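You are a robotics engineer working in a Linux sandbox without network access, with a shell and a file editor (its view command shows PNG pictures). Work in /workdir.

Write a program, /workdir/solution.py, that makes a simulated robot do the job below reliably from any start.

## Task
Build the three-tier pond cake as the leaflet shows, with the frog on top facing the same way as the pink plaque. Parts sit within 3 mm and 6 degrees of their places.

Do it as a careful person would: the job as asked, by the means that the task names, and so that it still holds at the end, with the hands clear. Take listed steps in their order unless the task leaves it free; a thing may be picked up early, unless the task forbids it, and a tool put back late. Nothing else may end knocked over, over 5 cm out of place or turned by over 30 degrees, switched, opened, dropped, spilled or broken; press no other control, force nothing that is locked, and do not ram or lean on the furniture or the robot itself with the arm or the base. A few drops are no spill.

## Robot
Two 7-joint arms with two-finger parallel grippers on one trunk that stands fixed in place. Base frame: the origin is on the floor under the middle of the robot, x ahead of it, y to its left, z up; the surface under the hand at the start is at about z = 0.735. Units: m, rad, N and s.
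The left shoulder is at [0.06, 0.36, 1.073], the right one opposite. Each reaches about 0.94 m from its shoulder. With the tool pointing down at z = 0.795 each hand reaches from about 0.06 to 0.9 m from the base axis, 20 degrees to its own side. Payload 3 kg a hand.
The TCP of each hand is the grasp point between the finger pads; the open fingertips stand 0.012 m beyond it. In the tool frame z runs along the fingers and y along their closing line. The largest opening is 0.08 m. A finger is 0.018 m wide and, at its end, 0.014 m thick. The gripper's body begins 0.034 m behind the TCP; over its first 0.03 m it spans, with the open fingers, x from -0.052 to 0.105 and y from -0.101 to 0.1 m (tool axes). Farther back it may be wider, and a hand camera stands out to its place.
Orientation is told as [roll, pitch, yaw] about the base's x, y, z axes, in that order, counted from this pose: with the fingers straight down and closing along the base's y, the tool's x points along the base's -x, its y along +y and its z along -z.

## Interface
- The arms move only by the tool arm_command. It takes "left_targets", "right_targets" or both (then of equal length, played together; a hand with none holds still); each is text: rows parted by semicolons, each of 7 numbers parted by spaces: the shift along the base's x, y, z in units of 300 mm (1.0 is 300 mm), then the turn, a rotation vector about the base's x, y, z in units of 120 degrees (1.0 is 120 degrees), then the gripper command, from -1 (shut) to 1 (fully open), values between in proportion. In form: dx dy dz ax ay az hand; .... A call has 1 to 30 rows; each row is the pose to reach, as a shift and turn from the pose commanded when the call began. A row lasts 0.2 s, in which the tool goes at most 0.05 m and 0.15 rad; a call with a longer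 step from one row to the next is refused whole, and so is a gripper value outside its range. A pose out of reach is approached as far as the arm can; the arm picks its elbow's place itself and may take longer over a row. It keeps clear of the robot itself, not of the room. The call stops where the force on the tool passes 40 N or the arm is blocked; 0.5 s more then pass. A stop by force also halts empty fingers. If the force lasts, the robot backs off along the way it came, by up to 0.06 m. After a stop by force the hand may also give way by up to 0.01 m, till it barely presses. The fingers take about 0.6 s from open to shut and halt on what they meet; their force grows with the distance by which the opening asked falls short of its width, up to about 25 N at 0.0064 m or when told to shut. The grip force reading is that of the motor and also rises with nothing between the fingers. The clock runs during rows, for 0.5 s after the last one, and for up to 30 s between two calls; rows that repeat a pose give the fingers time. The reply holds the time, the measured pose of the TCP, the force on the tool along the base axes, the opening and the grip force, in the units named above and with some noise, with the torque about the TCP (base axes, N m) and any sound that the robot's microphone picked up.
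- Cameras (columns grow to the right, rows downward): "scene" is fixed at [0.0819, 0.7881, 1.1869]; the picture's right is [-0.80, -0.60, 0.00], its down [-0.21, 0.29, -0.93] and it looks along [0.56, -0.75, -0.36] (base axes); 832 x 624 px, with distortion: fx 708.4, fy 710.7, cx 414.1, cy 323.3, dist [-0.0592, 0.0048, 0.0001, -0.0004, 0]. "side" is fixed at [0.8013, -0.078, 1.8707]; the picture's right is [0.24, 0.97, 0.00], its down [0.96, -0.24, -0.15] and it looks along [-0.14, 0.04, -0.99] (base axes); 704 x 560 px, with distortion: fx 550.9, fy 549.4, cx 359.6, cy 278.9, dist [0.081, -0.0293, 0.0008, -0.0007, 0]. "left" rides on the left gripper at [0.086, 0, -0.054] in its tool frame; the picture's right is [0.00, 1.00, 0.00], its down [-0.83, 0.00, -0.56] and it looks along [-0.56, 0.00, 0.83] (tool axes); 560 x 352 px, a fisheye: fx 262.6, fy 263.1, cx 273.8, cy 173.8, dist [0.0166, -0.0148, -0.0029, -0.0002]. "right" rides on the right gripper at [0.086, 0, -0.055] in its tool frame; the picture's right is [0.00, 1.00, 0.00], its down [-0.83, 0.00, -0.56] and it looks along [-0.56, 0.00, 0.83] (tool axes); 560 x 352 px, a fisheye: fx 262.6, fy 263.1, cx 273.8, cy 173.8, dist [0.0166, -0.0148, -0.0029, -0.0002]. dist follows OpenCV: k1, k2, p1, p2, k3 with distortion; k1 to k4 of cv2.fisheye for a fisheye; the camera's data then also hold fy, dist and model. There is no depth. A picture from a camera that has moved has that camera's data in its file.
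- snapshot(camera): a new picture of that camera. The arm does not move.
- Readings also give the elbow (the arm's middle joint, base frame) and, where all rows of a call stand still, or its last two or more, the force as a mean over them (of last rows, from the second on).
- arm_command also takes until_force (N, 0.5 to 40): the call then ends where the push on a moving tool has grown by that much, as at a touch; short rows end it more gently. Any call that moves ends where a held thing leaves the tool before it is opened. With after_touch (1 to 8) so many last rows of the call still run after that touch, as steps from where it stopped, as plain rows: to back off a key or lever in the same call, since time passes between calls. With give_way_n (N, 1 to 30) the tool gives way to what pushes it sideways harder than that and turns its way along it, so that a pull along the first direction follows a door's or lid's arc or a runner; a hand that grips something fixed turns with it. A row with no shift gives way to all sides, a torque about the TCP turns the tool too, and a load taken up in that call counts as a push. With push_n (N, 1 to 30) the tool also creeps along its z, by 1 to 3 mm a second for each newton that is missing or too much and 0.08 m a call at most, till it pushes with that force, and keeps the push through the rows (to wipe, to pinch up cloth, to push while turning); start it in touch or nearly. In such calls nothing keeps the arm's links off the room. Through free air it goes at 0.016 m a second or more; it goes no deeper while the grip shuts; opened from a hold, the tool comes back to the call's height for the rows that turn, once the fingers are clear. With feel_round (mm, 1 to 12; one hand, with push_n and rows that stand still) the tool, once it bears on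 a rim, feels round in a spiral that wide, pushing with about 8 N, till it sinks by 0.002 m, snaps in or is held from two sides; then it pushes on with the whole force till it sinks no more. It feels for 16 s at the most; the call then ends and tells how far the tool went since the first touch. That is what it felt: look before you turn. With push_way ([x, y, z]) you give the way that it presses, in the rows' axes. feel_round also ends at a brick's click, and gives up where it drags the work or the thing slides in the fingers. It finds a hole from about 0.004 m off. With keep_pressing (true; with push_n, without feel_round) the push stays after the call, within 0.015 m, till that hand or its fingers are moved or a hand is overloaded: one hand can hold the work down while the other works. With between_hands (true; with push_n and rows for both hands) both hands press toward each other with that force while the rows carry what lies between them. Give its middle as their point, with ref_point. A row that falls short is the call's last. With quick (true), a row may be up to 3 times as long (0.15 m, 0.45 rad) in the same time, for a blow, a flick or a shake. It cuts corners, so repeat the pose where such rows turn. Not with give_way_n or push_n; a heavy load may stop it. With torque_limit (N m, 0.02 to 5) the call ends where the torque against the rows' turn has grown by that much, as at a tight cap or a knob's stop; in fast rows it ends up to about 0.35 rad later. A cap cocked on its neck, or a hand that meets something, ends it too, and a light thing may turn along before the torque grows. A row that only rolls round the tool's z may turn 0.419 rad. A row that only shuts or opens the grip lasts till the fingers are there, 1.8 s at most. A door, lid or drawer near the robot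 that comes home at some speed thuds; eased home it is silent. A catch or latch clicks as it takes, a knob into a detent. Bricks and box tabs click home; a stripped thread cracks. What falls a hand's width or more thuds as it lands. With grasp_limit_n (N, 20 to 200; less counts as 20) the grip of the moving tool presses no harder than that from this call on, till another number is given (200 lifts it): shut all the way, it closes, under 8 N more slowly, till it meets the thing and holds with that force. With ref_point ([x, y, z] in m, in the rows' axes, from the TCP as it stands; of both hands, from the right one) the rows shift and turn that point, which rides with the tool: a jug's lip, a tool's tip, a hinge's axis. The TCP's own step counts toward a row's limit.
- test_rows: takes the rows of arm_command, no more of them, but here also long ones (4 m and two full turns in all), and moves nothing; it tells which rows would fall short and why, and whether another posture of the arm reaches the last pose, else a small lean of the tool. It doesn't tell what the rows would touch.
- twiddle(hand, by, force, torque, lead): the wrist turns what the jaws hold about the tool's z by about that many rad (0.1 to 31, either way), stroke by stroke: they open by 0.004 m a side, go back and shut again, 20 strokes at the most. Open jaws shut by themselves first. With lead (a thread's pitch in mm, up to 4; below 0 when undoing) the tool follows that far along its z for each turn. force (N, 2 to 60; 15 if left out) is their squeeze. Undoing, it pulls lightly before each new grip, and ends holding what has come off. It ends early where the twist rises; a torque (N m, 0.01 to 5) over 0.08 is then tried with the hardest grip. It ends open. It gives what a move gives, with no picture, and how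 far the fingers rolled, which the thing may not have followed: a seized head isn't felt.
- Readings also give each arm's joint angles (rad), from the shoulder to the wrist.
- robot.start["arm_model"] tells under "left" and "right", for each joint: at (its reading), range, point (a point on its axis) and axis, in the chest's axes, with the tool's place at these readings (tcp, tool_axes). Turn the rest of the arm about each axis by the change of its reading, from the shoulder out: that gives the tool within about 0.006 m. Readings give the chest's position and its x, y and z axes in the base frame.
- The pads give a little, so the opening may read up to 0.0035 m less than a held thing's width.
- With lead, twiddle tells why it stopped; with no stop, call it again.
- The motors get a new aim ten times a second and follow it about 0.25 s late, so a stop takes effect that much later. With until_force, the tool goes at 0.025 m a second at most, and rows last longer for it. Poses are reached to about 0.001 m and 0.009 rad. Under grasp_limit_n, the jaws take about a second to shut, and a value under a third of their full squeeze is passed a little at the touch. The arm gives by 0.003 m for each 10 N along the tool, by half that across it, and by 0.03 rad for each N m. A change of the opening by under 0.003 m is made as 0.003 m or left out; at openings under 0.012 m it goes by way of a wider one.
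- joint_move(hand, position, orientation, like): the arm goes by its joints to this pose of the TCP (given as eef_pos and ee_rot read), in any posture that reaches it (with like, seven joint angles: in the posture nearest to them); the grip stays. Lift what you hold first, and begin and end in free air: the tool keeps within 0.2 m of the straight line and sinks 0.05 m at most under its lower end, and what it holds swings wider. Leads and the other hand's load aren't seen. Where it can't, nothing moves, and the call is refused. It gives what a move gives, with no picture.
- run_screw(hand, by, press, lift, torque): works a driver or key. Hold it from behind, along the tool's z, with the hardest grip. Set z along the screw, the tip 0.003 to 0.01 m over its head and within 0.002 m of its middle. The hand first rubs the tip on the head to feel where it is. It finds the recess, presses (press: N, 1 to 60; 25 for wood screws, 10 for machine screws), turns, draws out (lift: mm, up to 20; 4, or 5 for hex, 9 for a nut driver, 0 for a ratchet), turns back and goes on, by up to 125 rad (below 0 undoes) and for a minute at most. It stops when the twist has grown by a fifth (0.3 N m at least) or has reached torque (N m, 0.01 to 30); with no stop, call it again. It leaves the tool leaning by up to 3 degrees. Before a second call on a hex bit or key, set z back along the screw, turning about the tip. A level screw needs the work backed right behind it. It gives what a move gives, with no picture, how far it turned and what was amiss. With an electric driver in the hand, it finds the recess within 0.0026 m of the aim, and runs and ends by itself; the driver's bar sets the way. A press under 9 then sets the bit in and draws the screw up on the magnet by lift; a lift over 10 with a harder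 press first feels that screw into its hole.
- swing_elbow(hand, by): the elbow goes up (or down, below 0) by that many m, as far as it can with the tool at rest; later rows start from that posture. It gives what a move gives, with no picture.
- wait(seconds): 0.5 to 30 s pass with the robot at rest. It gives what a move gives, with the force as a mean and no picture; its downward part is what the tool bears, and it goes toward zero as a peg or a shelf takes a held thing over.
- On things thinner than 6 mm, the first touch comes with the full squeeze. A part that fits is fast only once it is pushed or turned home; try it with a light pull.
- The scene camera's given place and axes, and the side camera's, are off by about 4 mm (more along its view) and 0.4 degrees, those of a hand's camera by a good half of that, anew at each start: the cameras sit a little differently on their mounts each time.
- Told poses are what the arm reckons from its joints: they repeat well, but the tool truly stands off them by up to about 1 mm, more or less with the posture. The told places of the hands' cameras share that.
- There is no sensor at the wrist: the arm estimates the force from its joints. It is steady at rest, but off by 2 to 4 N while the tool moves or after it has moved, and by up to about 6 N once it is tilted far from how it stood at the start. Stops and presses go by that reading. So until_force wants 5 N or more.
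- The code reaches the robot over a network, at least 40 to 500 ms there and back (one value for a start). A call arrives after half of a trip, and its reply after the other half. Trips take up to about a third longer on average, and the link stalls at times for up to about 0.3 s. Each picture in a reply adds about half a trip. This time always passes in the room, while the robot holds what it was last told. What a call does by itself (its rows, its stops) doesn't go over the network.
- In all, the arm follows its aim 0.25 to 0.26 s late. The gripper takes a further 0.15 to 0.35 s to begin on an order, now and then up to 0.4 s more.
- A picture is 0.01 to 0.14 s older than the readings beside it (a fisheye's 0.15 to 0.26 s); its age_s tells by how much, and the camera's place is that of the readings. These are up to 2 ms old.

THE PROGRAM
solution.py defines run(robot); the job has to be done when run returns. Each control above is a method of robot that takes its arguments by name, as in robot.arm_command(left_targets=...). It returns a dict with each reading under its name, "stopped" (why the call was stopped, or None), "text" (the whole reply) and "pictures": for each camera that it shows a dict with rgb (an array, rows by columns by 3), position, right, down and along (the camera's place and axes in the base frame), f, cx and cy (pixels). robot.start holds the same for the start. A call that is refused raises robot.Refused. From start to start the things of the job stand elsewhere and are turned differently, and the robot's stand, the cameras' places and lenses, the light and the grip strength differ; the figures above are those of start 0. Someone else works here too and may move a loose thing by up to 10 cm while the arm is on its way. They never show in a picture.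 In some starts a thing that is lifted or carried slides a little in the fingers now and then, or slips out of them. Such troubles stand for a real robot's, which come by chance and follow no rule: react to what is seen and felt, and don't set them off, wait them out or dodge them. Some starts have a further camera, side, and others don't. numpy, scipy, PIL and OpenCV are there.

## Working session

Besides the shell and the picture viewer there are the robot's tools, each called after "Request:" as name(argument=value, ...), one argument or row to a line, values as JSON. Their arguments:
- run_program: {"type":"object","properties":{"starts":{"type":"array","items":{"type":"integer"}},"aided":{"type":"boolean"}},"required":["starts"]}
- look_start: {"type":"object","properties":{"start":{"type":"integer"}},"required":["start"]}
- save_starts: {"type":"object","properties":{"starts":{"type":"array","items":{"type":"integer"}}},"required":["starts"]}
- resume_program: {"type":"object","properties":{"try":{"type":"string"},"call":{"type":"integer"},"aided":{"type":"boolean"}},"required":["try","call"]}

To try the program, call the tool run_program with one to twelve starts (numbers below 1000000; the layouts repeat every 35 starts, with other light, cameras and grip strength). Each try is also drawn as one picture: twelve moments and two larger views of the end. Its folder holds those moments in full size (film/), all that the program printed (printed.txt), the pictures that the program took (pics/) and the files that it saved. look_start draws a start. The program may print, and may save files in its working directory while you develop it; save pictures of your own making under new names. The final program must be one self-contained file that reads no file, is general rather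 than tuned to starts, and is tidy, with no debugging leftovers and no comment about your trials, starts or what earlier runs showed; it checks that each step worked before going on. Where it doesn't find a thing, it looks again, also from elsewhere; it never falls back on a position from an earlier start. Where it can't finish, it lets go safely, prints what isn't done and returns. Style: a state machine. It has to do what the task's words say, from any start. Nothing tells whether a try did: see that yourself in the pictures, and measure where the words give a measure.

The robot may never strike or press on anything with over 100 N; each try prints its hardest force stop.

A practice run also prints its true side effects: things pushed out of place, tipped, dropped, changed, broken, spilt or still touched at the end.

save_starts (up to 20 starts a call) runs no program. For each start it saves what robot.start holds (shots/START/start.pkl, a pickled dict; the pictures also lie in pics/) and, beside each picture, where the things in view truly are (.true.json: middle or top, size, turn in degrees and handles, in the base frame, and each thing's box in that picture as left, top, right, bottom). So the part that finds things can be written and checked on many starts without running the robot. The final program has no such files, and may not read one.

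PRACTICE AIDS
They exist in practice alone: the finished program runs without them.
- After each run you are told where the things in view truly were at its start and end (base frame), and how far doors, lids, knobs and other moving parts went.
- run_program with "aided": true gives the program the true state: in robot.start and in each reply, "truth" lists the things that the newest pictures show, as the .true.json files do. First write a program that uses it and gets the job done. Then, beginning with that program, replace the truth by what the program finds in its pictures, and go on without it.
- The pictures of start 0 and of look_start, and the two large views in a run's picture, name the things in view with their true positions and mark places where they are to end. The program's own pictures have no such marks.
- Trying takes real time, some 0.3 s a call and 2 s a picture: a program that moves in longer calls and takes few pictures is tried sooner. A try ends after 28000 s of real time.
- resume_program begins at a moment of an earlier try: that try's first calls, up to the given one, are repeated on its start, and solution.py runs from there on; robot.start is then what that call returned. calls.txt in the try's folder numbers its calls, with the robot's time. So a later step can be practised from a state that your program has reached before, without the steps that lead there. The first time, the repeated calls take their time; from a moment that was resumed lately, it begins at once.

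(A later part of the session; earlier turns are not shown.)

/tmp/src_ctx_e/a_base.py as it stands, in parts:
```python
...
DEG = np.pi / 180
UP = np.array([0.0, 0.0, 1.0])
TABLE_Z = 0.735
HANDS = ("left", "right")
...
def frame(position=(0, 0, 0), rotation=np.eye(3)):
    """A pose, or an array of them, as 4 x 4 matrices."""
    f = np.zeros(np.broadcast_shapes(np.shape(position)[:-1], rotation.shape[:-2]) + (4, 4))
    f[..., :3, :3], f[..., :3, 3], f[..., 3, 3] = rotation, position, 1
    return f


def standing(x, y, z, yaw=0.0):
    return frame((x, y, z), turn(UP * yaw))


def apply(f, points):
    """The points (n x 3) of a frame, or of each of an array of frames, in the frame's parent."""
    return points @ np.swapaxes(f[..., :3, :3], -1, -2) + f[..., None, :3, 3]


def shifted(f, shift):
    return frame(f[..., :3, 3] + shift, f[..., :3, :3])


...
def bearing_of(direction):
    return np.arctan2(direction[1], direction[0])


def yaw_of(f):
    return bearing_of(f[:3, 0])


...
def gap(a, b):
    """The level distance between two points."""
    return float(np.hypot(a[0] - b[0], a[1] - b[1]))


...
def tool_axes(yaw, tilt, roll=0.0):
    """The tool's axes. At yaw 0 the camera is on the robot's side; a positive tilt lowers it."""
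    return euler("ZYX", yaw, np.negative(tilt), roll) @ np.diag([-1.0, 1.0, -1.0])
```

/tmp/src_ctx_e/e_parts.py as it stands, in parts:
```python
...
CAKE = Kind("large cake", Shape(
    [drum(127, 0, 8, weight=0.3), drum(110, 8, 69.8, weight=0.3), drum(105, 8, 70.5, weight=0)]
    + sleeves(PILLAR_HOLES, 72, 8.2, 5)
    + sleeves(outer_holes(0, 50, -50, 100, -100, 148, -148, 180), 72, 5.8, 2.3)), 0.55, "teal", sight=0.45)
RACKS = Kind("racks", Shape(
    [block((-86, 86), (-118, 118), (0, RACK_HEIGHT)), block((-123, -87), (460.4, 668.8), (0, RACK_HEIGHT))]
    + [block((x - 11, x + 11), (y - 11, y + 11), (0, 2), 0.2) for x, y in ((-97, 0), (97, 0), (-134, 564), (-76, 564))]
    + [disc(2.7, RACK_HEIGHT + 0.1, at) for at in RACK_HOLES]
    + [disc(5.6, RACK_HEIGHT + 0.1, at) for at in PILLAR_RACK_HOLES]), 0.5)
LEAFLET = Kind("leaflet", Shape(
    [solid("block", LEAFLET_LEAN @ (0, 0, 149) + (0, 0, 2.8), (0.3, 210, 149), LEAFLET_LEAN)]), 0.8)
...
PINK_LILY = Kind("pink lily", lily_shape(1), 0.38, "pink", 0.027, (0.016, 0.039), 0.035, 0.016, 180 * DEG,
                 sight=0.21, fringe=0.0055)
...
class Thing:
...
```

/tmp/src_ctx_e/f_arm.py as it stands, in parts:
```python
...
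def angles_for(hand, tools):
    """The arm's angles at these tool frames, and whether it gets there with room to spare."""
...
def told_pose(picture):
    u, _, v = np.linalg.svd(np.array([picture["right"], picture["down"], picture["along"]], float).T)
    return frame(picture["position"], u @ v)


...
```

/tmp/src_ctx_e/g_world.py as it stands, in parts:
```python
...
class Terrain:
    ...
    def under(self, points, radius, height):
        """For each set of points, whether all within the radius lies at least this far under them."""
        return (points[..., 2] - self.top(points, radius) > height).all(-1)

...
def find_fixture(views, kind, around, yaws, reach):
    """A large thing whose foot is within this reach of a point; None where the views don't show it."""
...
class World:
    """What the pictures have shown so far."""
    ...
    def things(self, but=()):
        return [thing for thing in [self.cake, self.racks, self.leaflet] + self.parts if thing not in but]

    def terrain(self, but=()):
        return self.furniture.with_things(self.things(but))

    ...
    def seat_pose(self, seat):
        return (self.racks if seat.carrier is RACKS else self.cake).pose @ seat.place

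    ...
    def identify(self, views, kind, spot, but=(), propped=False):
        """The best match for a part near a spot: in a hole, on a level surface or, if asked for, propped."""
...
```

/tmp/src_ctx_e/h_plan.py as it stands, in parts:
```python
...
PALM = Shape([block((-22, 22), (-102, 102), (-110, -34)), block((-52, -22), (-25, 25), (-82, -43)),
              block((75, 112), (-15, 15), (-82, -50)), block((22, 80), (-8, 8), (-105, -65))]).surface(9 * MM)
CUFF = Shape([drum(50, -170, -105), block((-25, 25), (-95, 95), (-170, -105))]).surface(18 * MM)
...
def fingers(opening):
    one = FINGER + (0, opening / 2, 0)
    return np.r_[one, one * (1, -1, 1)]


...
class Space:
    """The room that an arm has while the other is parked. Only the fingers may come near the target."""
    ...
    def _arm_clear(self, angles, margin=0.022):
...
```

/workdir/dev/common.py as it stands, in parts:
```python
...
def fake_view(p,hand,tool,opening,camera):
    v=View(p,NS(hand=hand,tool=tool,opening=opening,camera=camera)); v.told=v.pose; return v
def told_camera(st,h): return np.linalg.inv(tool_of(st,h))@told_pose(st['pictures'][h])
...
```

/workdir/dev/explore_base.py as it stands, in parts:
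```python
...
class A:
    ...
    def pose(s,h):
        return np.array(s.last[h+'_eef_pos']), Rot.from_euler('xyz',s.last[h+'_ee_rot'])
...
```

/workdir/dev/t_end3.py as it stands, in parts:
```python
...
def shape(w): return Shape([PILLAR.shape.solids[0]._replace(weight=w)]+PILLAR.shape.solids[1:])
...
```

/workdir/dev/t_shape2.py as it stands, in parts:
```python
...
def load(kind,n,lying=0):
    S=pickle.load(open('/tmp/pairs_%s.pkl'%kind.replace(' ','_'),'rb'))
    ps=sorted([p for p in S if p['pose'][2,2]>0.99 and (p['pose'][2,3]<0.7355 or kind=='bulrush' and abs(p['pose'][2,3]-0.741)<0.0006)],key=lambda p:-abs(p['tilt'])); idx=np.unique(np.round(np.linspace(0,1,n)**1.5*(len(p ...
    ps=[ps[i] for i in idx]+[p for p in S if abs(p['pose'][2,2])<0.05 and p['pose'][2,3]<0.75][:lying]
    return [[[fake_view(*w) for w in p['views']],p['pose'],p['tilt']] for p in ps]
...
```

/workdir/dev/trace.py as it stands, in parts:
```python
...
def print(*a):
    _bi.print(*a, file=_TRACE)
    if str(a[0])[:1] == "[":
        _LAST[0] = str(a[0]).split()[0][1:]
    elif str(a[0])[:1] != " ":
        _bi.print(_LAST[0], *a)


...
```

View /workdir/pics/tmp.png

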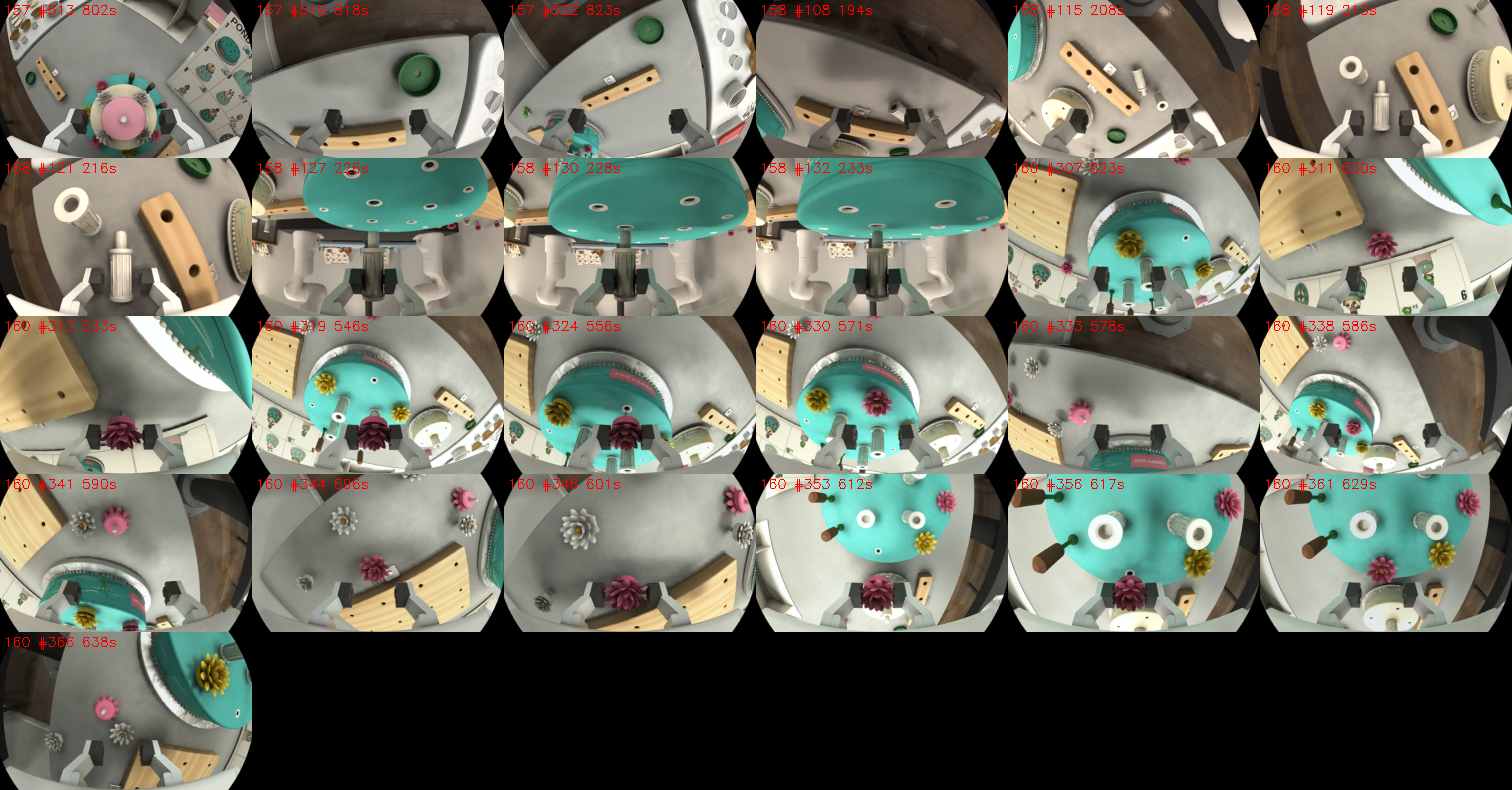

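Request:
run_program(
  starts=[164,165,166,167,168,169,171,173],
  aided=false,
)

```text
start 164: the program ran to its end; ended at 981 s after 512 calls; force stops 0; side effects: none; picture: runs/027_start164/film.png
truly, at the start (base frame, m): large show cake middle [0.485, 0.02, 0.771], turned -90.0 degrees; cake pillar middle [0.463, 0.473, 0.765], turned -41.0 degrees; cake pillar middle [0.684, 0.338, 0.765], turned -145.0 degrees; cake pillar middle [0.561, 0.375, 0.765], turned 131.0 degrees; cake pillar middle [0.493, 0.393, 0.765], turned 2.0 degrees; middle cake tier middle [0.558, 0.252, 0.787], turned 91.0 degrees; small cake tier middle [0.644, 0.41, 0.76], turned 21.0 degrees; lily pad middle [0.309, 0.203, 0.742], turned 147.0 degrees; sugar frog middle [0.326, -0.194, 0.754], turned 97.0 degrees; white sugar lily middle [0.387, -0.246, 0.753], turned -35.0 degrees; pink sugar lily middle [0.325, -0.136, 0.755], turned -5.0 degrees; yellow sugar lily middle [0.323, -0.045, 0.755], turned 141.0 degrees; white sugar lily middle [0.645, -0.232, 0.753], turned -157.0 degrees; yellow sugar lily middle [0.322, 0.088, 0.755], turned -40.0 degrees; white sugar lily middle [0.311, -0.391, 0.753], turned -164.0 degrees; pink sugar lily middle [0.327, -0.319, 0.755], turned -79.0 degrees
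truly, at the end (base frame, m): large show cake middle [0.485, 0.02, 0.771], turned -90.0 degrees; cake pillar middle [0.515, -0.01, 0.821], turned -11.0 degrees; cake pillar middle [0.515, 0.051, 0.821], turned 169.0 degrees; cake pillar middle [0.454, -0.01, 0.821], turned 56.0 degrees; cake pillar middle [0.455, 0.051, 0.821], turned -58.0 degrees; middle cake tier middle [0.485, 0.021, 0.894], turned 90.0 degrees; small cake tier middle [0.484, 0.02, 0.957], turned -24.0 degrees; lily pad middle [0.485, 0.02, 0.975], turned 132.0 degrees; sugar frog middle [0.484, 0.02, 0.99], turned -90.0 degrees; white sugar lily middle [0.485, 0.064, 0.9], turned 42.0 degrees; pink sugar lily middle [0.5, -0.068, 0.811], turned -18.0 degrees; yellow sugar lily middle [0.428, 0.088, 0.811], turned -167.0 degrees; white sugar lily middle [0.441, 0.021, 0.9], turned -167.0 degrees; yellow sugar lily middle [0.428, -0.048, 0.811], turned -93.0 degrees; white sugar lily middle [0.484, -0.022, 0.9], turned 117.0 degrees; pink sugar lily middle [0.5, 0.108, 0.811], turned -2.0 degrees
The pond cake is built.

start 165: the program ran to its end; ended at 814 s after 523 calls; force stops 0; side effects: none; picture: runs/027_start165/film.png
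truly, at the start (base frame, m): large show cake middle [0.635, 0.02, 0.771], turned -90.0 degrees; cake pillar middle [0.668, 0.341, 0.765], turned 120.0 degrees; cake pillar middle [0.471, 0.341, 0.765], turned 164.0 degrees; cake pillar middle [0.443, 0.132, 0.765], turned 145.0 degrees; cake pillar middle [0.569, 0.254, 0.765], turned -134.0 degrees; middle cake tier middle [0.83, 0.246, 0.787], turned 179.0 degrees; small cake tier middle [0.657, 0.255, 0.76], turned -39.0 degrees; lily pad middle [0.48, 0.446, 0.742], turned 34.0 degrees; sugar frog middle [0.497, -0.361, 0.754], turned 59.0 degrees; white sugar lily middle [0.475, 0.074, 0.753], turned -68.0 degrees; pink sugar lily middle [0.455, -0.295, 0.755], turned -97.0 degrees; yellow sugar lily middle [0.736, -0.234, 0.755], turned -156.0 degrees; white sugar lily middle [0.669, -0.436, 0.753], turned 19.0 degrees; yellow sugar lily middle [0.737, -0.437, 0.755], turned -146.0 degrees; white sugar lily middle [0.466, -0.018, 0.753], turned 62.0 degrees; pink sugar lily middle [0.49, -0.225, 0.755], turned 154.0 degrees
truly, at the end (base frame, m): large show cake middle [0.635, 0.02, 0.771], turned -90.0 degrees; cake pillar middle [0.666, 0.05, 0.821], turned 74.0 degrees; cake pillar middle [0.605, -0.011, 0.821], turned 134.0 degrees; cake pillar middle [0.666, -0.011, 0.821], turned 145.0 degrees; cake pillar middle [0.605, 0.05, 0.821], turned -164.0 degrees; middle cake tier middle [0.635, 0.019, 0.894], turned -180.0 degrees; small cake tier middle [0.635, 0.019, 0.957], turned -54.0 degrees; lily pad middle [0.635, 0.019, 0.975], turned -86.0 degrees; sugar frog middle [0.635, 0.019, 0.99], turned -92.0 degrees; white sugar lily middle [0.593, 0.019, 0.9], turned -48.0 degrees; pink sugar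 lily middle [0.546, 0.02, 0.811], turned -78.0 degrees; yellow sugar lily middle [0.578, 0.088, 0.811], turned -63.0 degrees; white sugar lily middle [0.636, -0.023, 0.9], turned -108.0 degrees; yellow sugar lily middle [0.578, -0.048, 0.811], turned 87.0 degrees; white sugar lily middle [0.636, 0.062, 0.9], turned -93.0 degrees; pink sugar lily middle [0.651, -0.068, 0.811], turned 42.0 degrees
The pond cake is built.

start 166: the program ran to its end; ended at 923 s after 593 calls; force stops 0; side effects: none; picture: runs/027_start166/film.png
truly, at the start (base frame, m): large show cake middle [0.735, 0.02, 0.771], turned -90.0 degrees; cake pillar middle [0.562, 0.157, 0.765], turned 48.0 degrees; cake pillar middle [0.72, 0.224, 0.765], turned -144.0 degrees; cake pillar middle [0.664, 0.283, 0.765], turned 58.0 degrees; cake pillar middle [0.653, 0.449, 0.745], turned 169.0 degrees; middle cake tier middle [0.895, 0.278, 0.787], turned -26.0 degrees; small cake tier middle [0.812, 0.415, 0.76], turned 3.0 degrees; lily pad middle [0.539, 0.368, 0.742], turned -4.0 degrees; sugar frog middle [0.532, -0.177, 0.754], turned -54.0 degrees; white sugar lily middle [0.566, 0.058, 0.753], turned 21.0 degrees; pink sugar lily middle [0.576, -0.253, 0.755], turned 58.0 degrees; yellow sugar lily middle [0.591, -0.322, 0.755], turned -141.0 degrees; white sugar lily middle [0.545, -0.006, 0.753], turned -74.0 degrees; yellow sugar lily middle [0.78, -0.427, 0.755], turned -120.0 degrees; white sugar lily middle [0.665, -0.465, 0.753], turned 7.0 degrees; pink sugar lily middle [0.85, -0.322, 0.755], turned -82.0 degrees
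truly, at the end (base frame, m): large show cake middle [0.735, 0.02, 0.771], turned -90.0 degrees; cake pillar middle [0.766, -0.01, 0.821], turned -101.0 degrees; cake pillar middle [0.765, 0.051, 0.821], turned -173.0 degrees; cake pillar middle [0.704, -0.01, 0.821], turned 28.0 degrees; cake pillar middle [0.704, 0.051, 0.821], turned 100.0 degrees; middle cake tier middle [0.735, 0.021, 0.894], turned 0.0 degrees; small cake tier middle [0.735, 0.021, 0.957], turned -57.0 degrees; lily pad middle [0.735, 0.021, 0.975], turned 68.0 degrees; sugar frog middle [0.735, 0.022, 0.99], turned -91.0 degrees; white sugar lily middle [0.735, 0.064, 0.9], turned -18.0 degrees; pink sugar lily middle [0.751, 0.107, 0.811], turned 57.0 degrees; yellow sugar lily middle [0.678, 0.089, 0.811], turned -2.0 degrees; white sugar lily middle [0.778, 0.021, 0.9], turned -63.0 degrees; yellow sugar lily middle [0.678, -0.048, 0.811], turned 43.0 degrees; white sugar lily middle [0.735, -0.022, 0.9], turned -1.0 degrees; pink sugar lily middle [0.646, 0.02, 0.811], turned -78.0 degrees
The pond cake is built.

start 167: the program ran to its end; ended at 645 s after 399 calls; force stops 0; side effects: none; picture: runs/027_start167/film.png
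truly, at the start (base frame, m): large show cake middle [0.671, -0.079, 0.771], turned -89.0 degrees; cake pillar middle [0.528, 0.11, 0.745], turned -62.0 degrees; cake pillar middle [0.835, 0.245, 0.765], turned 138.0 degrees; cake pillar middle [0.781, 0.259, 0.765], turned 89.0 degrees; cake pillar middle [0.514, 0.243, 0.765], turned 107.0 degrees; middle cake tier middle [0.765, 0.147, 0.787], turned -89.0 degrees; small cake tier middle [0.64, 0.367, 0.76], turned -143.0 degrees; lily pad middle [0.667, 0.27, 0.742], turned 163.0 degrees; sugar frog middle [0.494, -0.152, 0.754], turned -80.0 degrees; white sugar lily middle [0.507, -0.052, 0.753], turned -133.0 degrees; pink sugar lily middle [0.718, -0.557, 0.755], turned -80.0 degrees; yellow sugar lily middle [0.533, -0.559, 0.755], turned 118.0 degrees; white sugar lily middle [0.527, -0.429, 0.753], turned -174.0 degrees; yellow sugar lily middle [0.562, -0.349, 0.755], turned -58.0 degrees; white sugar lily middle [0.549, -0.252, 0.753], turned -21.0 degrees; pink sugar lily middle [0.684, -0.557, 0.755], turned -106.0 degrees
truly, at the end (base frame, m): large show cake middle [0.671, -0.079, 0.771], turned -89.0 degrees; cake pillar middle [0.701, -0.048, 0.821], turned -73.0 degrees; cake pillar middle [0.702, -0.108, 0.821], turned 79.0 degrees; cake pillar middle [0.641, -0.11, 0.821], turned 30.0 degrees; cake pillar middle [0.64, -0.049, 0.821], turned 92.0 degrees; middle cake tier middle [0.765, 0.147, 0.787], turned -89.0 degrees; small cake tier middle [0.64, 0.367, 0.76], turned -143.0 degrees; lily pad middle [0.667, 0.27, 0.742], turned 163.0 degrees; sugar frog middle [0.494, -0.152, 0.754], turned -80.0 degrees; white sugar lily middle [0.507, -0.052, 0.753], turned -133.0 degrees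; pink sugar lily middle [0.685, 0.009, 0.811], turned -103.0 degrees; yellow sugar lily middle [0.613, -0.011, 0.811], turned 178.0 degrees; white sugar lily middle [0.527, -0.429, 0.753], turned -174.0 degrees; yellow sugar lily middle [0.615, -0.147, 0.811], turned -153.0 degrees; white sugar lily middle [0.549, -0.252, 0.753], turned -21.0 degrees; pink sugar lily middle [0.801, -0.124, 0.749], turned 123.0 degrees
Setback: the right arm did not get there: stopped (right hand): the held thing left the tool; the commanded pose is now the measured one
The pink lily is not where it should be.
Step 4 can't be done: a part is missing or can't be got at.
Not done: pink lily (step 4), middle tier (step 5), white lily (step 6), white lily (step 6), white lily (step 6), white lily (step 6), small tier (step 7), lily pad (step 8), frog (step 9).

start 168: the program ran to its end; ended at 813 s after 527 calls; force stops 0; side effects: none; picture: runs/027_start168/film.png
truly, at the start (base frame, m): large show cake middle [0.615, -0.051, 0.771], turned -91.0 degrees; cake pillar middle [0.578, 0.369, 0.765], turned 74.0 degrees; cake pillar middle [0.582, 0.33, 0.765], turned 6.0 degrees; cake pillar middle [0.743, 0.146, 0.765], turned -11.0 degrees; cake pillar middle [0.785, 0.058, 0.765], turned 53.0 degrees; middle cake tier middle [0.626, 0.184, 0.787], turned -102.0 degrees; small cake tier middle [0.853, 0.238, 0.76], turned -65.0 degrees; lily pad middle [0.427, 0.253, 0.742], turned 94.0 degrees; sugar frog middle [0.432, -0.077, 0.754], turned -72.0 degrees; white sugar lily middle [0.476, -0.276, 0.746], turned 13.0 degrees; pink sugar lily middle [0.7, -0.503, 0.755], turned 177.0 degrees; yellow sugar lily middle [0.433, -0.191, 0.755], turned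 -164.0 degrees; white sugar lily middle [0.439, -0.247, 0.753], turned -76.0 degrees; yellow sugar lily middle [0.477, -0.486, 0.755], turned 166.0 degrees; white sugar lily middle [0.756, -0.352, 0.753], turned -116.0 degrees; pink sugar lily middle [0.447, -0.409, 0.755], turned 71.0 degrees
truly, at the end (base frame, m): large show cake middle [0.615, -0.051, 0.771], turned -91.0 degrees; cake pillar middle [0.584, -0.081, 0.821], turned 104.0 degrees; cake pillar middle [0.585, -0.02, 0.821], turned -40.0 degrees; cake pillar middle [0.646, -0.021, 0.821], turned -72.0 degrees; cake pillar middle [0.645, -0.082, 0.821], turned 37.0 degrees; middle cake tier middle [0.614, -0.051, 0.894], turned -91.0 degrees; small cake tier middle [0.614, -0.051, 0.957], turned -95.0 degrees; lily pad middle [0.613, -0.051, 0.975], turned 138.0 degrees; sugar frog middle [0.613, -0.051, 0.99], turned -89.0 degrees; white sugar lily middle [0.613, -0.093, 0.9], turned 104.0 degrees; pink sugar lily middle [0.629, -0.139, 0.811], turned 42.0 degrees; yellow sugar lily middle [0.557, -0.118, 0.811], turned 161.0 degrees; white sugar lily middle [0.614, -0.008, 0.9], turned -20.0 degrees; yellow sugar lily middle [0.559, 0.018, 0.811], turned -153.0 degrees; white sugar lily middle [0.571, -0.05, 0.9], turned -109.0 degrees; pink sugar lily middle [0.631, 0.036, 0.811], turned 161.0 degrees
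Setback: the hand met something on its way down to the lily pad
The lily pad is not where it should be.
The pond cake is built.

start 169: the program ran to its end; ended at 858 s after 583 calls; force stops 0; side effects: none; picture: runs/027_start169/film.png
truly, at the start (base frame, m): large show cake middle [0.585, 0.02, 0.771], turned -90.0 degrees; cake pillar middle [0.763, 0.151, 0.765], turned 15.0 degrees; cake pillar middle [0.628, 0.269, 0.765], turned -1.0 degrees; cake pillar middle [0.653, 0.227, 0.765], turned 108.0 degrees; cake pillar middle [0.469, 0.449, 0.765], turned -145.0 degrees; middle cake tier middle [0.831, 0.286, 0.787], turned -100.0 degrees; small cake tier middle [0.403, 0.275, 0.76], turned -51.0 degrees; lily pad middle [0.645, 0.346, 0.742], turned -18.0 degrees; sugar frog middle [0.423, -0.019, 0.754], turned -75.0 degrees; white sugar lily middle [0.425, 0.125, 0.753], turned -116.0 degrees; pink sugar lily middle [0.416, -0.134, 0.755], turned 68.0 degrees; yellow sugar lily middle [0.396, -0.387, 0.755], turned 58.0 degrees; white sugar lily middle [0.487, -0.341, 0.753], turned 28.0 degrees; yellow sugar lily middle [0.388, -0.075, 0.755], turned 4.0 degrees; white sugar lily middle [0.526, -0.126, 0.746], turned 47.0 degrees; pink sugar lily middle [0.705, -0.382, 0.755], turned 89.0 degrees
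truly, at the end (base frame, m): large show cake middle [0.585, 0.02, 0.771], turned -90.0 degrees; cake pillar middle [0.615, 0.051, 0.821], turned -16.0 degrees; cake pillar middle [0.554, -0.01, 0.821], turned -1.0 degrees; cake pillar middle [0.555, 0.05, 0.821], turned 93.0 degrees; cake pillar middle [0.615, -0.01, 0.821], turned 110.0 degrees; middle cake tier middle [0.585, 0.02, 0.894], turned -90.0 degrees; small cake tier middle [0.584, 0.02, 0.957], turned -67.0 degrees; lily pad middle [0.584, 0.02, 0.975], turned -48.0 degrees; sugar frog middle [0.584, 0.02, 0.99], turned -91.0 degrees; white sugar lily middle [0.584, -0.023, 0.9], turned -33.0 degrees; pink sugar lily middle [0.6, -0.067, 0.811], turned 42.0 degrees; yellow sugar lily middle [0.528, -0.048, 0.811], turned -72.0 degrees; white sugar lily middle [0.542, 0.021, 0.9], turned 41.0 degrees; yellow sugar lily middle [0.528, 0.088, 0.811], turned 42.0 degrees; white sugar lily middle [0.585, 0.064, 0.9], turned -3.0 degrees; pink sugar lily middle [0.601, 0.108, 0.811], turned -168.0 degrees
The white lily is not where it should be.
The yellow lily is not where it should be.
The pond cake is built.

start 171: the program ran to its end; ended at 808 s after 510 calls; force stops 0; side effects: none; picture: runs/027_start171/film.png
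truly, at the start (base frame, m): large show cake middle [0.574, 0.007, 0.771], turned -87.0 degrees; cake pillar middle [0.611, 0.217, 0.765], turned 89.0 degrees; cake pillar middle [0.62, 0.401, 0.765], turned -73.0 degrees; cake pillar middle [0.542, 0.352, 0.765], turned 142.0 degrees; cake pillar middle [0.524, 0.411, 0.765], turned 124.0 degrees; middle cake tier middle [0.771, 0.251, 0.787], turned -118.0 degrees; small cake tier middle [0.7, 0.414, 0.76], turned 9.0 degrees; lily pad middle [0.409, 0.399, 0.742], turned -82.0 degrees; sugar frog middle [0.399, 0.134, 0.754], turned -8.0 degrees; white sugar lily middle [0.4, -0.065, 0.753], turned 111.0 degrees; pink sugar lily middle [0.396, 0.03, 0.755], turned -176.0 degrees; yellow sugar lily middle [0.746, -0.19, 0.755], turned 134.0 degrees; white sugar lily middle [0.739, -0.353, 0.753], turned 102.0 degrees; yellow sugar lily middle [0.466, -0.207, 0.755], turned -16.0 degrees; white sugar lily middle [0.731, -0.415, 0.753], turned -141.0 degrees; pink sugar lily middle [0.443, -0.282, 0.755], turned 13.0 degrees
truly, at the end (base frame, m): large show cake middle [0.574, 0.007, 0.771], turned -87.0 degrees; cake pillar middle [0.604, 0.039, 0.821], turned 62.0 degrees; cake pillar middle [0.546, -0.025, 0.821], turned -114.0 degrees; cake pillar middle [0.543, 0.036, 0.821], turned 115.0 degrees; cake pillar middle [0.606, -0.022, 0.821], turned 112.0 degrees; middle cake tier middle [0.575, 0.007, 0.894], turned -177.0 degrees; small cake tier middle [0.575, 0.006, 0.957], turned -64.0 degrees; lily pad middle [0.576, 0.006, 0.975], turned -125.0 degrees; sugar frog middle [0.575, 0.006, 0.99], turned -87.0 degrees; white sugar lily middle [0.532, 0.004, 0.9], turned 90.0 degrees; pink sugar lily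 middle [0.486, 0.003, 0.811], turned -166.0 degrees; yellow sugar lily middle [0.521, -0.064, 0.811], turned 150.0 degrees; white sugar lily middle [0.578, -0.036, 0.9], turned -165.0 degrees; yellow sugar lily middle [0.514, 0.073, 0.811], turned 59.0 degrees; white sugar lily middle [0.618, 0.009, 0.9], turned -180.0 degrees; pink sugar lily middle [0.586, 0.095, 0.811], turned 90.0 degrees
The pond cake is built.

start 173: the program ran to its end; ended at 955 s after 578 calls; force stops 0; side effects: none; picture: runs/027_start173/film.png
truly, at the start (base frame, m): large show cake middle [0.685, 0.02, 0.771], turned -90.0 degrees; cake pillar middle [0.636, 0.355, 0.745], turned -71.0 degrees; cake pillar middle [0.93, 0.206, 0.765], turned 152.0 degrees; cake pillar middle [0.925, 0.374, 0.765], turned -36.0 degrees; cake pillar middle [0.673, 0.197, 0.765], turned -68.0 degrees; middle cake tier middle [0.755, 0.302, 0.787], turned -87.0 degrees; small cake tier middle [0.639, 0.456, 0.76], turned 127.0 degrees; lily pad middle [0.873, 0.126, 0.742], turned -77.0 degrees; sugar frog middle [0.529, -0.359, 0.754], turned 171.0 degrees; white sugar lily middle [0.805, -0.188, 0.753], turned 156.0 degrees; pink sugar lily middle [0.803, -0.447, 0.755], turned -53.0 degrees; yellow sugar lily middle [0.521, -0.248, 0.755], turned 178.0 degrees; white sugar lily middle [0.666, -0.474, 0.753], turned -172.0 degrees; yellow sugar lily middle [0.489, -0.062, 0.755], turned -68.0 degrees; white sugar lily middle [0.743, -0.417, 0.753], turned 10.0 degrees; pink sugar lily middle [0.809, -0.309, 0.755], turned 8.0 degrees
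truly, at the end (base frame, m): large show cake middle [0.685, 0.02, 0.771], turned -90.0 degrees; cake pillar middle [0.655, 0.051, 0.821], turned -86.0 degrees; cake pillar middle [0.716, 0.05, 0.821], turned 32.0 degrees; cake pillar middle [0.655, -0.01, 0.821], turned 9.0 degrees; cake pillar middle [0.716, -0.01, 0.821], turned -98.0 degrees; middle cake tier middle [0.685, 0.021, 0.894], turned -90.0 degrees; small cake tier middle [0.685, 0.02, 0.957], turned 21.0 degrees; lily pad middle [0.686, 0.021, 0.975], turned 44.0 degrees; sugar frog middle [0.685, 0.021, 0.99], turned -89.0 degrees; white sugar lily middle [0.686, 0.063, 0.9], turned -138.0 degrees; pink sugar lily middle [0.701, -0.068, 0.811], turned 132.0 degrees; yellow sugar lily middle [0.628, 0.089, 0.811], turned -93.0 degrees; white sugar lily middle [0.685, -0.022, 0.9], turned 27.0 degrees; yellow sugar lily middle [0.628, -0.048, 0.811], turned -33.0 degrees; white sugar lily middle [0.642, 0.021, 0.9], turned 102.0 degrees; pink sugar lily middle [0.596, 0.02, 0.811], turned 27.0 degrees
Setback: the left arm did not get there: it fell short
The pond cake is built.
```

```bash
cd /workdir; python - <<'EOF'
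import cv2,glob,numpy as np
fs=sorted(glob.glob('/workdir/runs/027_start167/pics/*.png'))[-14:]
ims=[]
for f in fs:
    im=cv2.resize(cv2.imread(f),None,fx=0.7,fy=0.7,interpolation=cv2.INTER_AREA); cv2.putText(im,f.split('/')[-1],(3,14),0,0.45,(0,0,255),1); ims.append(im)
for f in sorted(glob.glob('/workdir/runs/027_start167/film/*.png'))[-2:]:
    im=cv2.imread(f); ims.append(cv2.resize(im,ims[0].shape[1::-1]))
cv2.imwrite('/workdir/pics/tmp.png',np.vstack([np.hstack(ims[i:i+4]) for i in range(0,16,4)]))
EOF
tail -32 runs/027_start167/calls.txt | tr '\n' ';'
```

```text
367 589.2 s joint_move;368 590.3 s wait;369 590.4 s snapshot;370 592.6 s arm_command;371 595.9 s arm_command;372 596.0 s snapshot;373 598.0 s arm_command;374 600.8 s arm_command;375 602.2 s arm_command;376 603.7 s arm_command;377 603.8 s snapshot;378 608.1 s arm_command;379 610.3 s joint_move;380 611.6 s arm_command;381 611.7 s snapshot;382 615.1 s arm_command;383 615.1 s snapshot;384 617.3 s arm_command;385 618.3 s arm_command;386 621.3 s joint_move;387 622.4 s wait;388 622.5 s snapshot;389 624.6 s arm_command;390 628.0 s arm_command;391 628.1 s snapshot;392 630.1 s arm_command;393 632.9 s arm_command;394 634.2 s arm_command;395 635.8 s arm_command;396 635.9 s snapshot;397 641.7 s arm_command;398 644.7 s joint_move;
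```

View /workdir/pics/tmp.png

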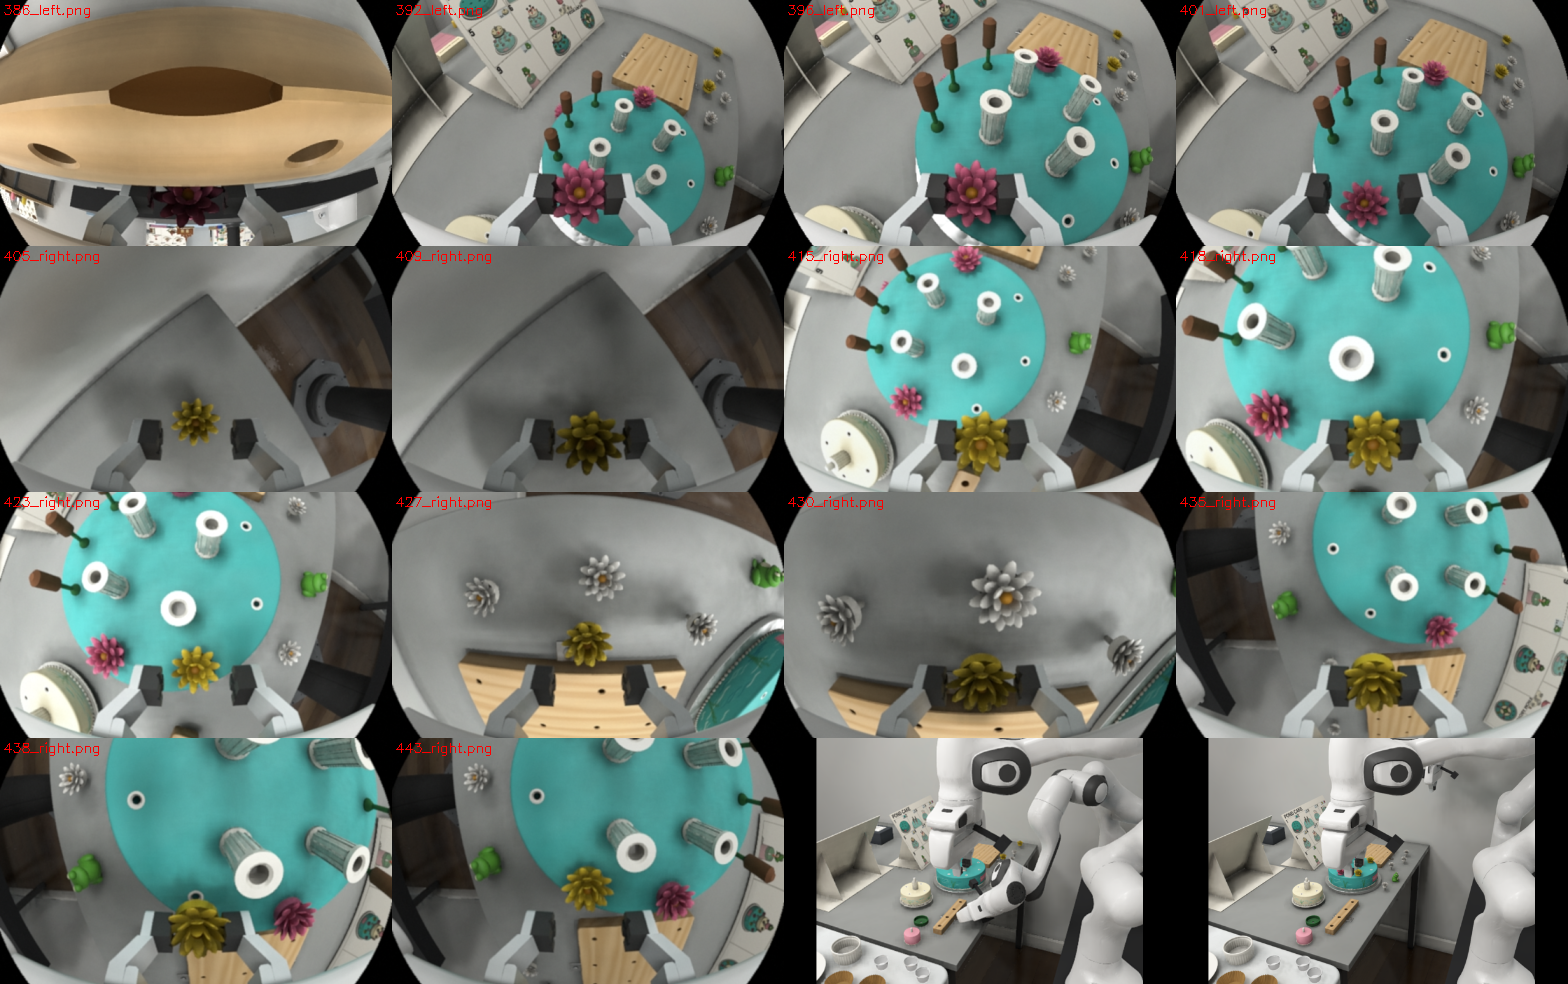

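```bash
cd /workdir; ls dev; cat dev/drops.py; cat dev/layouts.py; python - <<'EOF'
import cv2,glob,numpy as np
fs=[f for f in sorted(glob.glob('/workdir/runs/027_start167/pics/*.png')) if 280<int(f.split('/')[-1][:3])<386][-20:]
ims=[]
for f in fs:
    im=cv2.resize(cv2.imread(f),None,fx=0.55,fy=0.55,interpolation=cv2.INTER_AREA); cv2.putText(im,f.split('/')[-1],(3,14),0,0.45,(0,0,255),1); ims.append(im)
ims+=[ims[0]*0]*(-len(ims)%5)
cv2.imwrite('/workdir/pics/tmp.png',np.vstack([np.hstack(ims[i:i+5]) for i in range(0,len(ims),5)]))
EOF
```

```text
bench.py
bench2.py
build.sh
cam.py
collect1.py
common.py
drops.py
exp_elbow.py
exp_model.py
explore_base.py
fa.py
fb.py
fc.py
fd.py
fitmodel.py
holes0.py
joints.py
lay.py
layouts.py
m2.py
m3.py
m_all.py
m_all2.py
m_all3.py
m_cake.py
m_frog.py
m_leaf.py
m_lily.py
m_lily2.py
m_parts.py
m_room.py
m_rush.py
m_rush_model.py
mont.py
prof.py
recorder.py
room0.py
show_parts.py
stat.py
sub.py
survey_close.py
survey_only.py
t1.py
t_bal.py
t_bias.py
t_c.py
t_cake2.py
t_cal.py
t_cal2.py
t_cal3.py
t_dbg.py
t_dbg2.py
t_e.py
t_end.py
t_end2.py
t_end3.py
t_fih.py
t_fih2.py
t_fih3.py
t_fih4.py
t_fix.py
t_force.py
t_gr.py
t_hand.py
t_id.py
t_id2.py
t_id3.py
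t_id4.py
t_id5.py
t_id6.py
t_j.py
t_leaf.py
t_leaf2.py
t_leaf3.py
t_lens.py
t_lens2.py
t_pairs.py
t_peck.py
t_pics.py
t_pil.py
t_plan.py
t_r.py
t_rad.py
t_ref.py
t_refit.py
t_reg.py
t_reg2.py
t_room.py
t_s.py
t_s2.py
t_scale.py
t_scan.py
t_shape.py
t_shape2.py
t_shape3.py
t_tier.py
t_tmp.py
t_tmp2.py
t_v.py
t_w.py
t_why.py
tr.sh
trace.py


# ---- development only: lets parts go on their way, to practise the recovery
_DROP = np.random.default_rng(int(_tm.time() * 1000) % 100000)
_DROPPED = []
_route = Job._follow_route
DROP_CHANCE = {"pillar": 0.15, "bulrush": 0.3, "pink lily": 0.15, "yellow lily": 0.15, "white lily": 0.2, "middle tier": 0.3, "small tier": 0.6, "lily pad": 0.6, "frog": 0.7}


def _dropping_route(self, hand, goal, terrain, opening):
    arm = self.arms[hand]
    if self.carried and hand == self.move.hand and self.move.seat and self.move.seat.step and self.move.part.kind not in _DROPPED \
            and _DROP.random() < DROP_CHANCE[self.move.part.kind.name]:
        _DROPPED.append(self.move.part.kind)
        self.arm = arm
        start, angles = Space(hand, terrain).route(arm.tool, goal, arm.opening, apply(self.grip, self.move.part.kind.shape.hull), low=self.move.part.kind.topples)
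        arm.go(start)
        path = np.concatenate([np.linspace(a, b, 20) for a, b in zip(angles, angles[1:])])
        run = np.r_[0, np.cumsum(np.linalg.norm(np.diff(links_at(hand, path).tool[:, :3, 3], axis=0), axis=1))]
        share = _DROP.random() ** 1.5 * 0.95
        k = np.searchsorted(run, share * run[-1])
        for leg in range(k // 20 + 1):
            arm.swing(angles[leg], angles[leg + 1] if leg < k // 20 else path[k])
        print(f"DROP {self.move.part.kind.name} share {share:.2f} from {np.round((arm.tool @ self.grip)[:3, 3] * 1000).tolist()}")
        arm.set_jaws(self.move.opening)
        arm.set_jaws(0)
        raise Trouble("dropped for practice")
    return _route(self, hand, goal, terrain, opening)


Job._follow_route = _dropping_route
from common import *
from cam import truth as load_truth
NAME={'cake pillar':PILLAR,'lily pad':LILY_PAD,'middle cake tier':MIDDLE_TIER,'pink sugar lily':PINK_LILY,'small cake tier':SMALL_TIER,'sugar frog':FROG,'white sugar lily':WHITE_LILY,'yellow sugar lily':YELLOW_LILY}
def true_thing(t,flip=False):
    kind=NAME[t['name']]; h=t['size'][2]
    R=euler('ZY',(t['yaw']+90+180*flip)*DEG,t['tilt']*DEG) if t['tilt']>5 else euler('Z',(t['yaw']-90)*DEG)
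    return Thing(kind,frame(np.array(t['centre'])-R[:,2]*h/2,R))
def guessed_world(s,flip=False):
    T=load_truth(s); c=[t for t in T if 'large' in t['name']][0]
    cake=Thing(CAKE,standing(*c['centre'][:2],TABLE_Z,(c['yaw']-90)*DEG))
    r,l=pickle.load(open(f'/tmp/fix{s}.pkl','rb'))
    W=World(cake,Thing(RACKS,r),Thing(LEAFLET,l))
    W.parts=[true_thing(t,flip) for t in T if t['name'] in NAME]
    W.parts+=[Thing(BULRUSH,r@standing(0.064,y,0.006)) for y in(-0.096,-0.032,0.032)]
    return W
def seen_world(s):
    """the first complete survey of this layout in the newest run that has one"""
    for d in sorted(glob.glob('/workdir/runs/*_start*'),reverse=True):
        if int(d.split('start')[1])%35!=s: continue
        for f in sorted(glob.glob(d+'/world_*.pkl'),key=lambda f:int(f.split('_')[-1][:-4])):
            T=[Thing(KINDS[n],p) for n,p in pickle.load(open(f,'rb'))[0]]
            if len(T)==23:
                W=World(*T[:3]); W.parts=T[3:]
                if '016_' in d:
                    P=[p for p in W.parts if p.kind is PILLAR]
                    if s==14: P[2].pose=standing(0.453,-0.071,TABLE_Z)
                    if s==16: P[3].pose=standing(0.519,0.163,TABLE_Z); W.parts[-1].pose=standing(0.609,-0.541,TABLE_Z)
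                    if s==26: W.parts[2].pose=standing(*W.parts[2].pose[:2,3],TABLE_Z)
                return W
def true_world(s,flip=False): return seen_world(s) or guessed_world(s,flip)
```

View /workdir/pics/tmp.png

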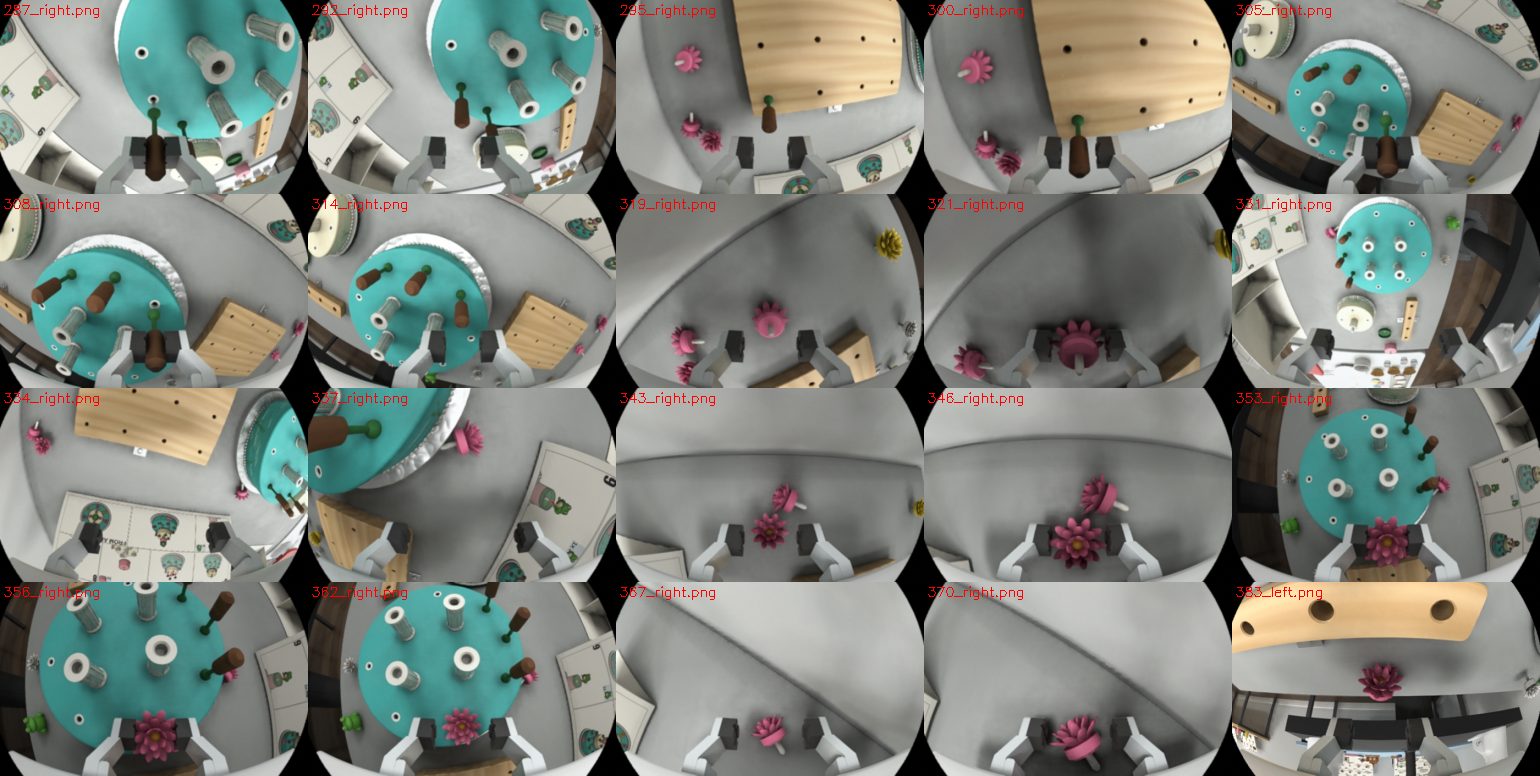

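```bash
cd /workdir/dev; export OPENBLAS_NUM_THREADS=1; cat > t_167.py <<'EOF'
from t_plan import *
def pic_view(run,n):
    f=glob.glob(f'/workdir/runs/{run}/pics/{n:03d}_*.png')[0]; p=json.load(open(f[:-3]+'json')); p['rgb']=np.array(Image.open(f).convert('RGB'))
    if 'f' not in p: p['f']=p['fx']
    h=f.split('_')[-1][:-4]; cam=told_camera(load_start(0),h); pose=told_pose(p)
    return fake_view(p,h,pose@np.linalg.inv(cam),0.08,cam)
def world167():
    V=[pic_view('027_start167',n) for n in (3,7)] if glob.glob('/workdir/runs/027_start167/pics/007*') else None
    V=V or [pic_view('027_start167',int(f.split('/')[-1][:3])) for f in sorted(glob.glob('/workdir/runs/027_start167/pics/*.png')) if '/000' not in f][:2]
    cake=Thing(CAKE,standing(0.671,-0.079,TABLE_Z,-179*DEG)); yaws=np.arange(-20,21,4)*DEG
    racks=find_fixture(V,RACKS,cake.pose[:3,3]+(0,-0.285,0),yaws,0.05); leaf=find_fixture(V,LEAFLET,racks.pose[:3,3]+(0.19,0.03,0),yaws,0.05)
    W=World(cake,racks,leaf)
    for s in W.seats:
        if s.step<=3: s.part=Thing(s.kind,W.seat_pose(s)); W.parts.append(s.part)
    m=W.identify([pic_view('027_start167',337)],PINK_LILY,np.array([0.805,-0.124,TABLE_Z])); p=Thing(PINK_LILY,m.pose); W.parts.append(p)
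    return W,p
if __name__=='__main__':
    W,p=world167(); print(np.round(W.leaflet.pose[:3,3],3),np.degrees(yaw_of(W.leaflet.pose)),np.round(p.middle,3),np.round(p.pose[:3,2],2),gap(p.middle,W.cake.middle))
    pickle.dump([(t.kind.name,t.pose) for t in W.things()],open('/tmp/w167.pkl','wb'))
    for h in HANDS:
      sp=Space(h,W.terrain(but=[p]),p)
      for dz in (0.003,0.010):
        print(h,dz)
        for t in range(-63,46,6):
            yw=bearing_of(p.pose[:3,2])+np.arange(0,360,3)*DEG
            tools=frame(p.middle+UP*dz,tool_axes(yw,t*DEG)); opening=0.036
            a,f=angles_for(h,tools); arm=sp._arm_clear(a)
            fi=sp.others.under(apply(tools,fingers(opening)),0.002,0.0022); cu=sp.terrain.under(apply(tools,CUFF),0.014,0.008); pa=sp.terrain.under(apply(tools,PALM),0.002,0.003)
            r,f2=angles_for(h,shifted(tools,UP*0.12)); f2&=abs(r-a).max(1)<0.9; f2&=sp._arm_clear(r)
            s=''.join(np.select([~f,~pa,~cu,~arm,~f2,~fi],list('-PCAUF'),'o'))
            if set(s)-set('-P'): print(f'{t:4d}',s)
EOF
python t_167.py
```

```text
[ 0.901 -0.306  0.735] 5.694726416794068 [ 0.809 -0.119  0.749] [ 0.84  0.54 -0.  ] 0.1436174099262592
left 0.003
left 0.01
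right 0.003
right 0.01
```

```bash
cd /workdir; for d in runs/02[0-7]_*; do n=$(grep -c "left the tool\|slipped out" $d/printed.txt); if [ "$n" != 0 ]; then echo "$d $(grep -A1 "left the tool\|slipped out" $d/printed.txt | grep -o "The [a-z ]* is not" | tr '\n' ';') => $(grep -o "pond cake is built\|Not done: [a-z ]*" $d/printed.txt)"; fi; done; ls -d runs/02[0-7]_* | wc -l; cat runs/02[2-7]_*/printed.txt | grep -o "Setback: .*" | cut -c1-90 | sort | uniq -c | sort -rn; grep -n "" runs/027_start173/calls.txt | awk '{print $3,$4}' | awk 'BEGIN{p=""} {if ($2=="wait" && p!="joint_move") print NR,$0; p=$2}'; sed -n 1,400p runs/027_start173/calls.txt | awk '{if ($4=="wait" && p=="arm_command") print; p=$4}'
```

```text
runs/020_start20 The pink lily is not;The white lily is not; => pond cake is built
runs/020_start30 The white lily is not;The bulrush is not;The pink lily is not; => pond cake is built
runs/020_start31 The middle tier is not; => Not done: lily pad 
runs/022_start88 The pillar is not; => pond cake is built
runs/024_start141 The pillar is not; => pond cake is built
runs/024_start149 The pink lily is not; => Not done: white lily 
runs/025_start150 The middle tier is not; => pond cake is built
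runs/027_start167 The pink lily is not; => Not done: pink lily 
64
     14 Setback: the right arm did not get there: it fell short
      2 Setback: the right arm did not get there: stopped (right hand): the held thing left the to
      2 Setback: the pillar does not go into its seat
      1 Setback: there is no free way for the left arm
      1 Setback: the right arm did not get there: stopped in row 4 (right hand): the held thing le
      1 Setback: the pink lily does not go into its seat
      1 Setback: the left arm did not get there: stopped in row 4 (left hand): the held thing left
      1 Setback: the left arm did not get there: stopped in row 2 (left hand): the held thing left
      1 Setback: the left arm did not get there: it fell short
      1 Setback: the hand met something on its way down to the lily pad
172 s wait
172 307.4 s wait
```

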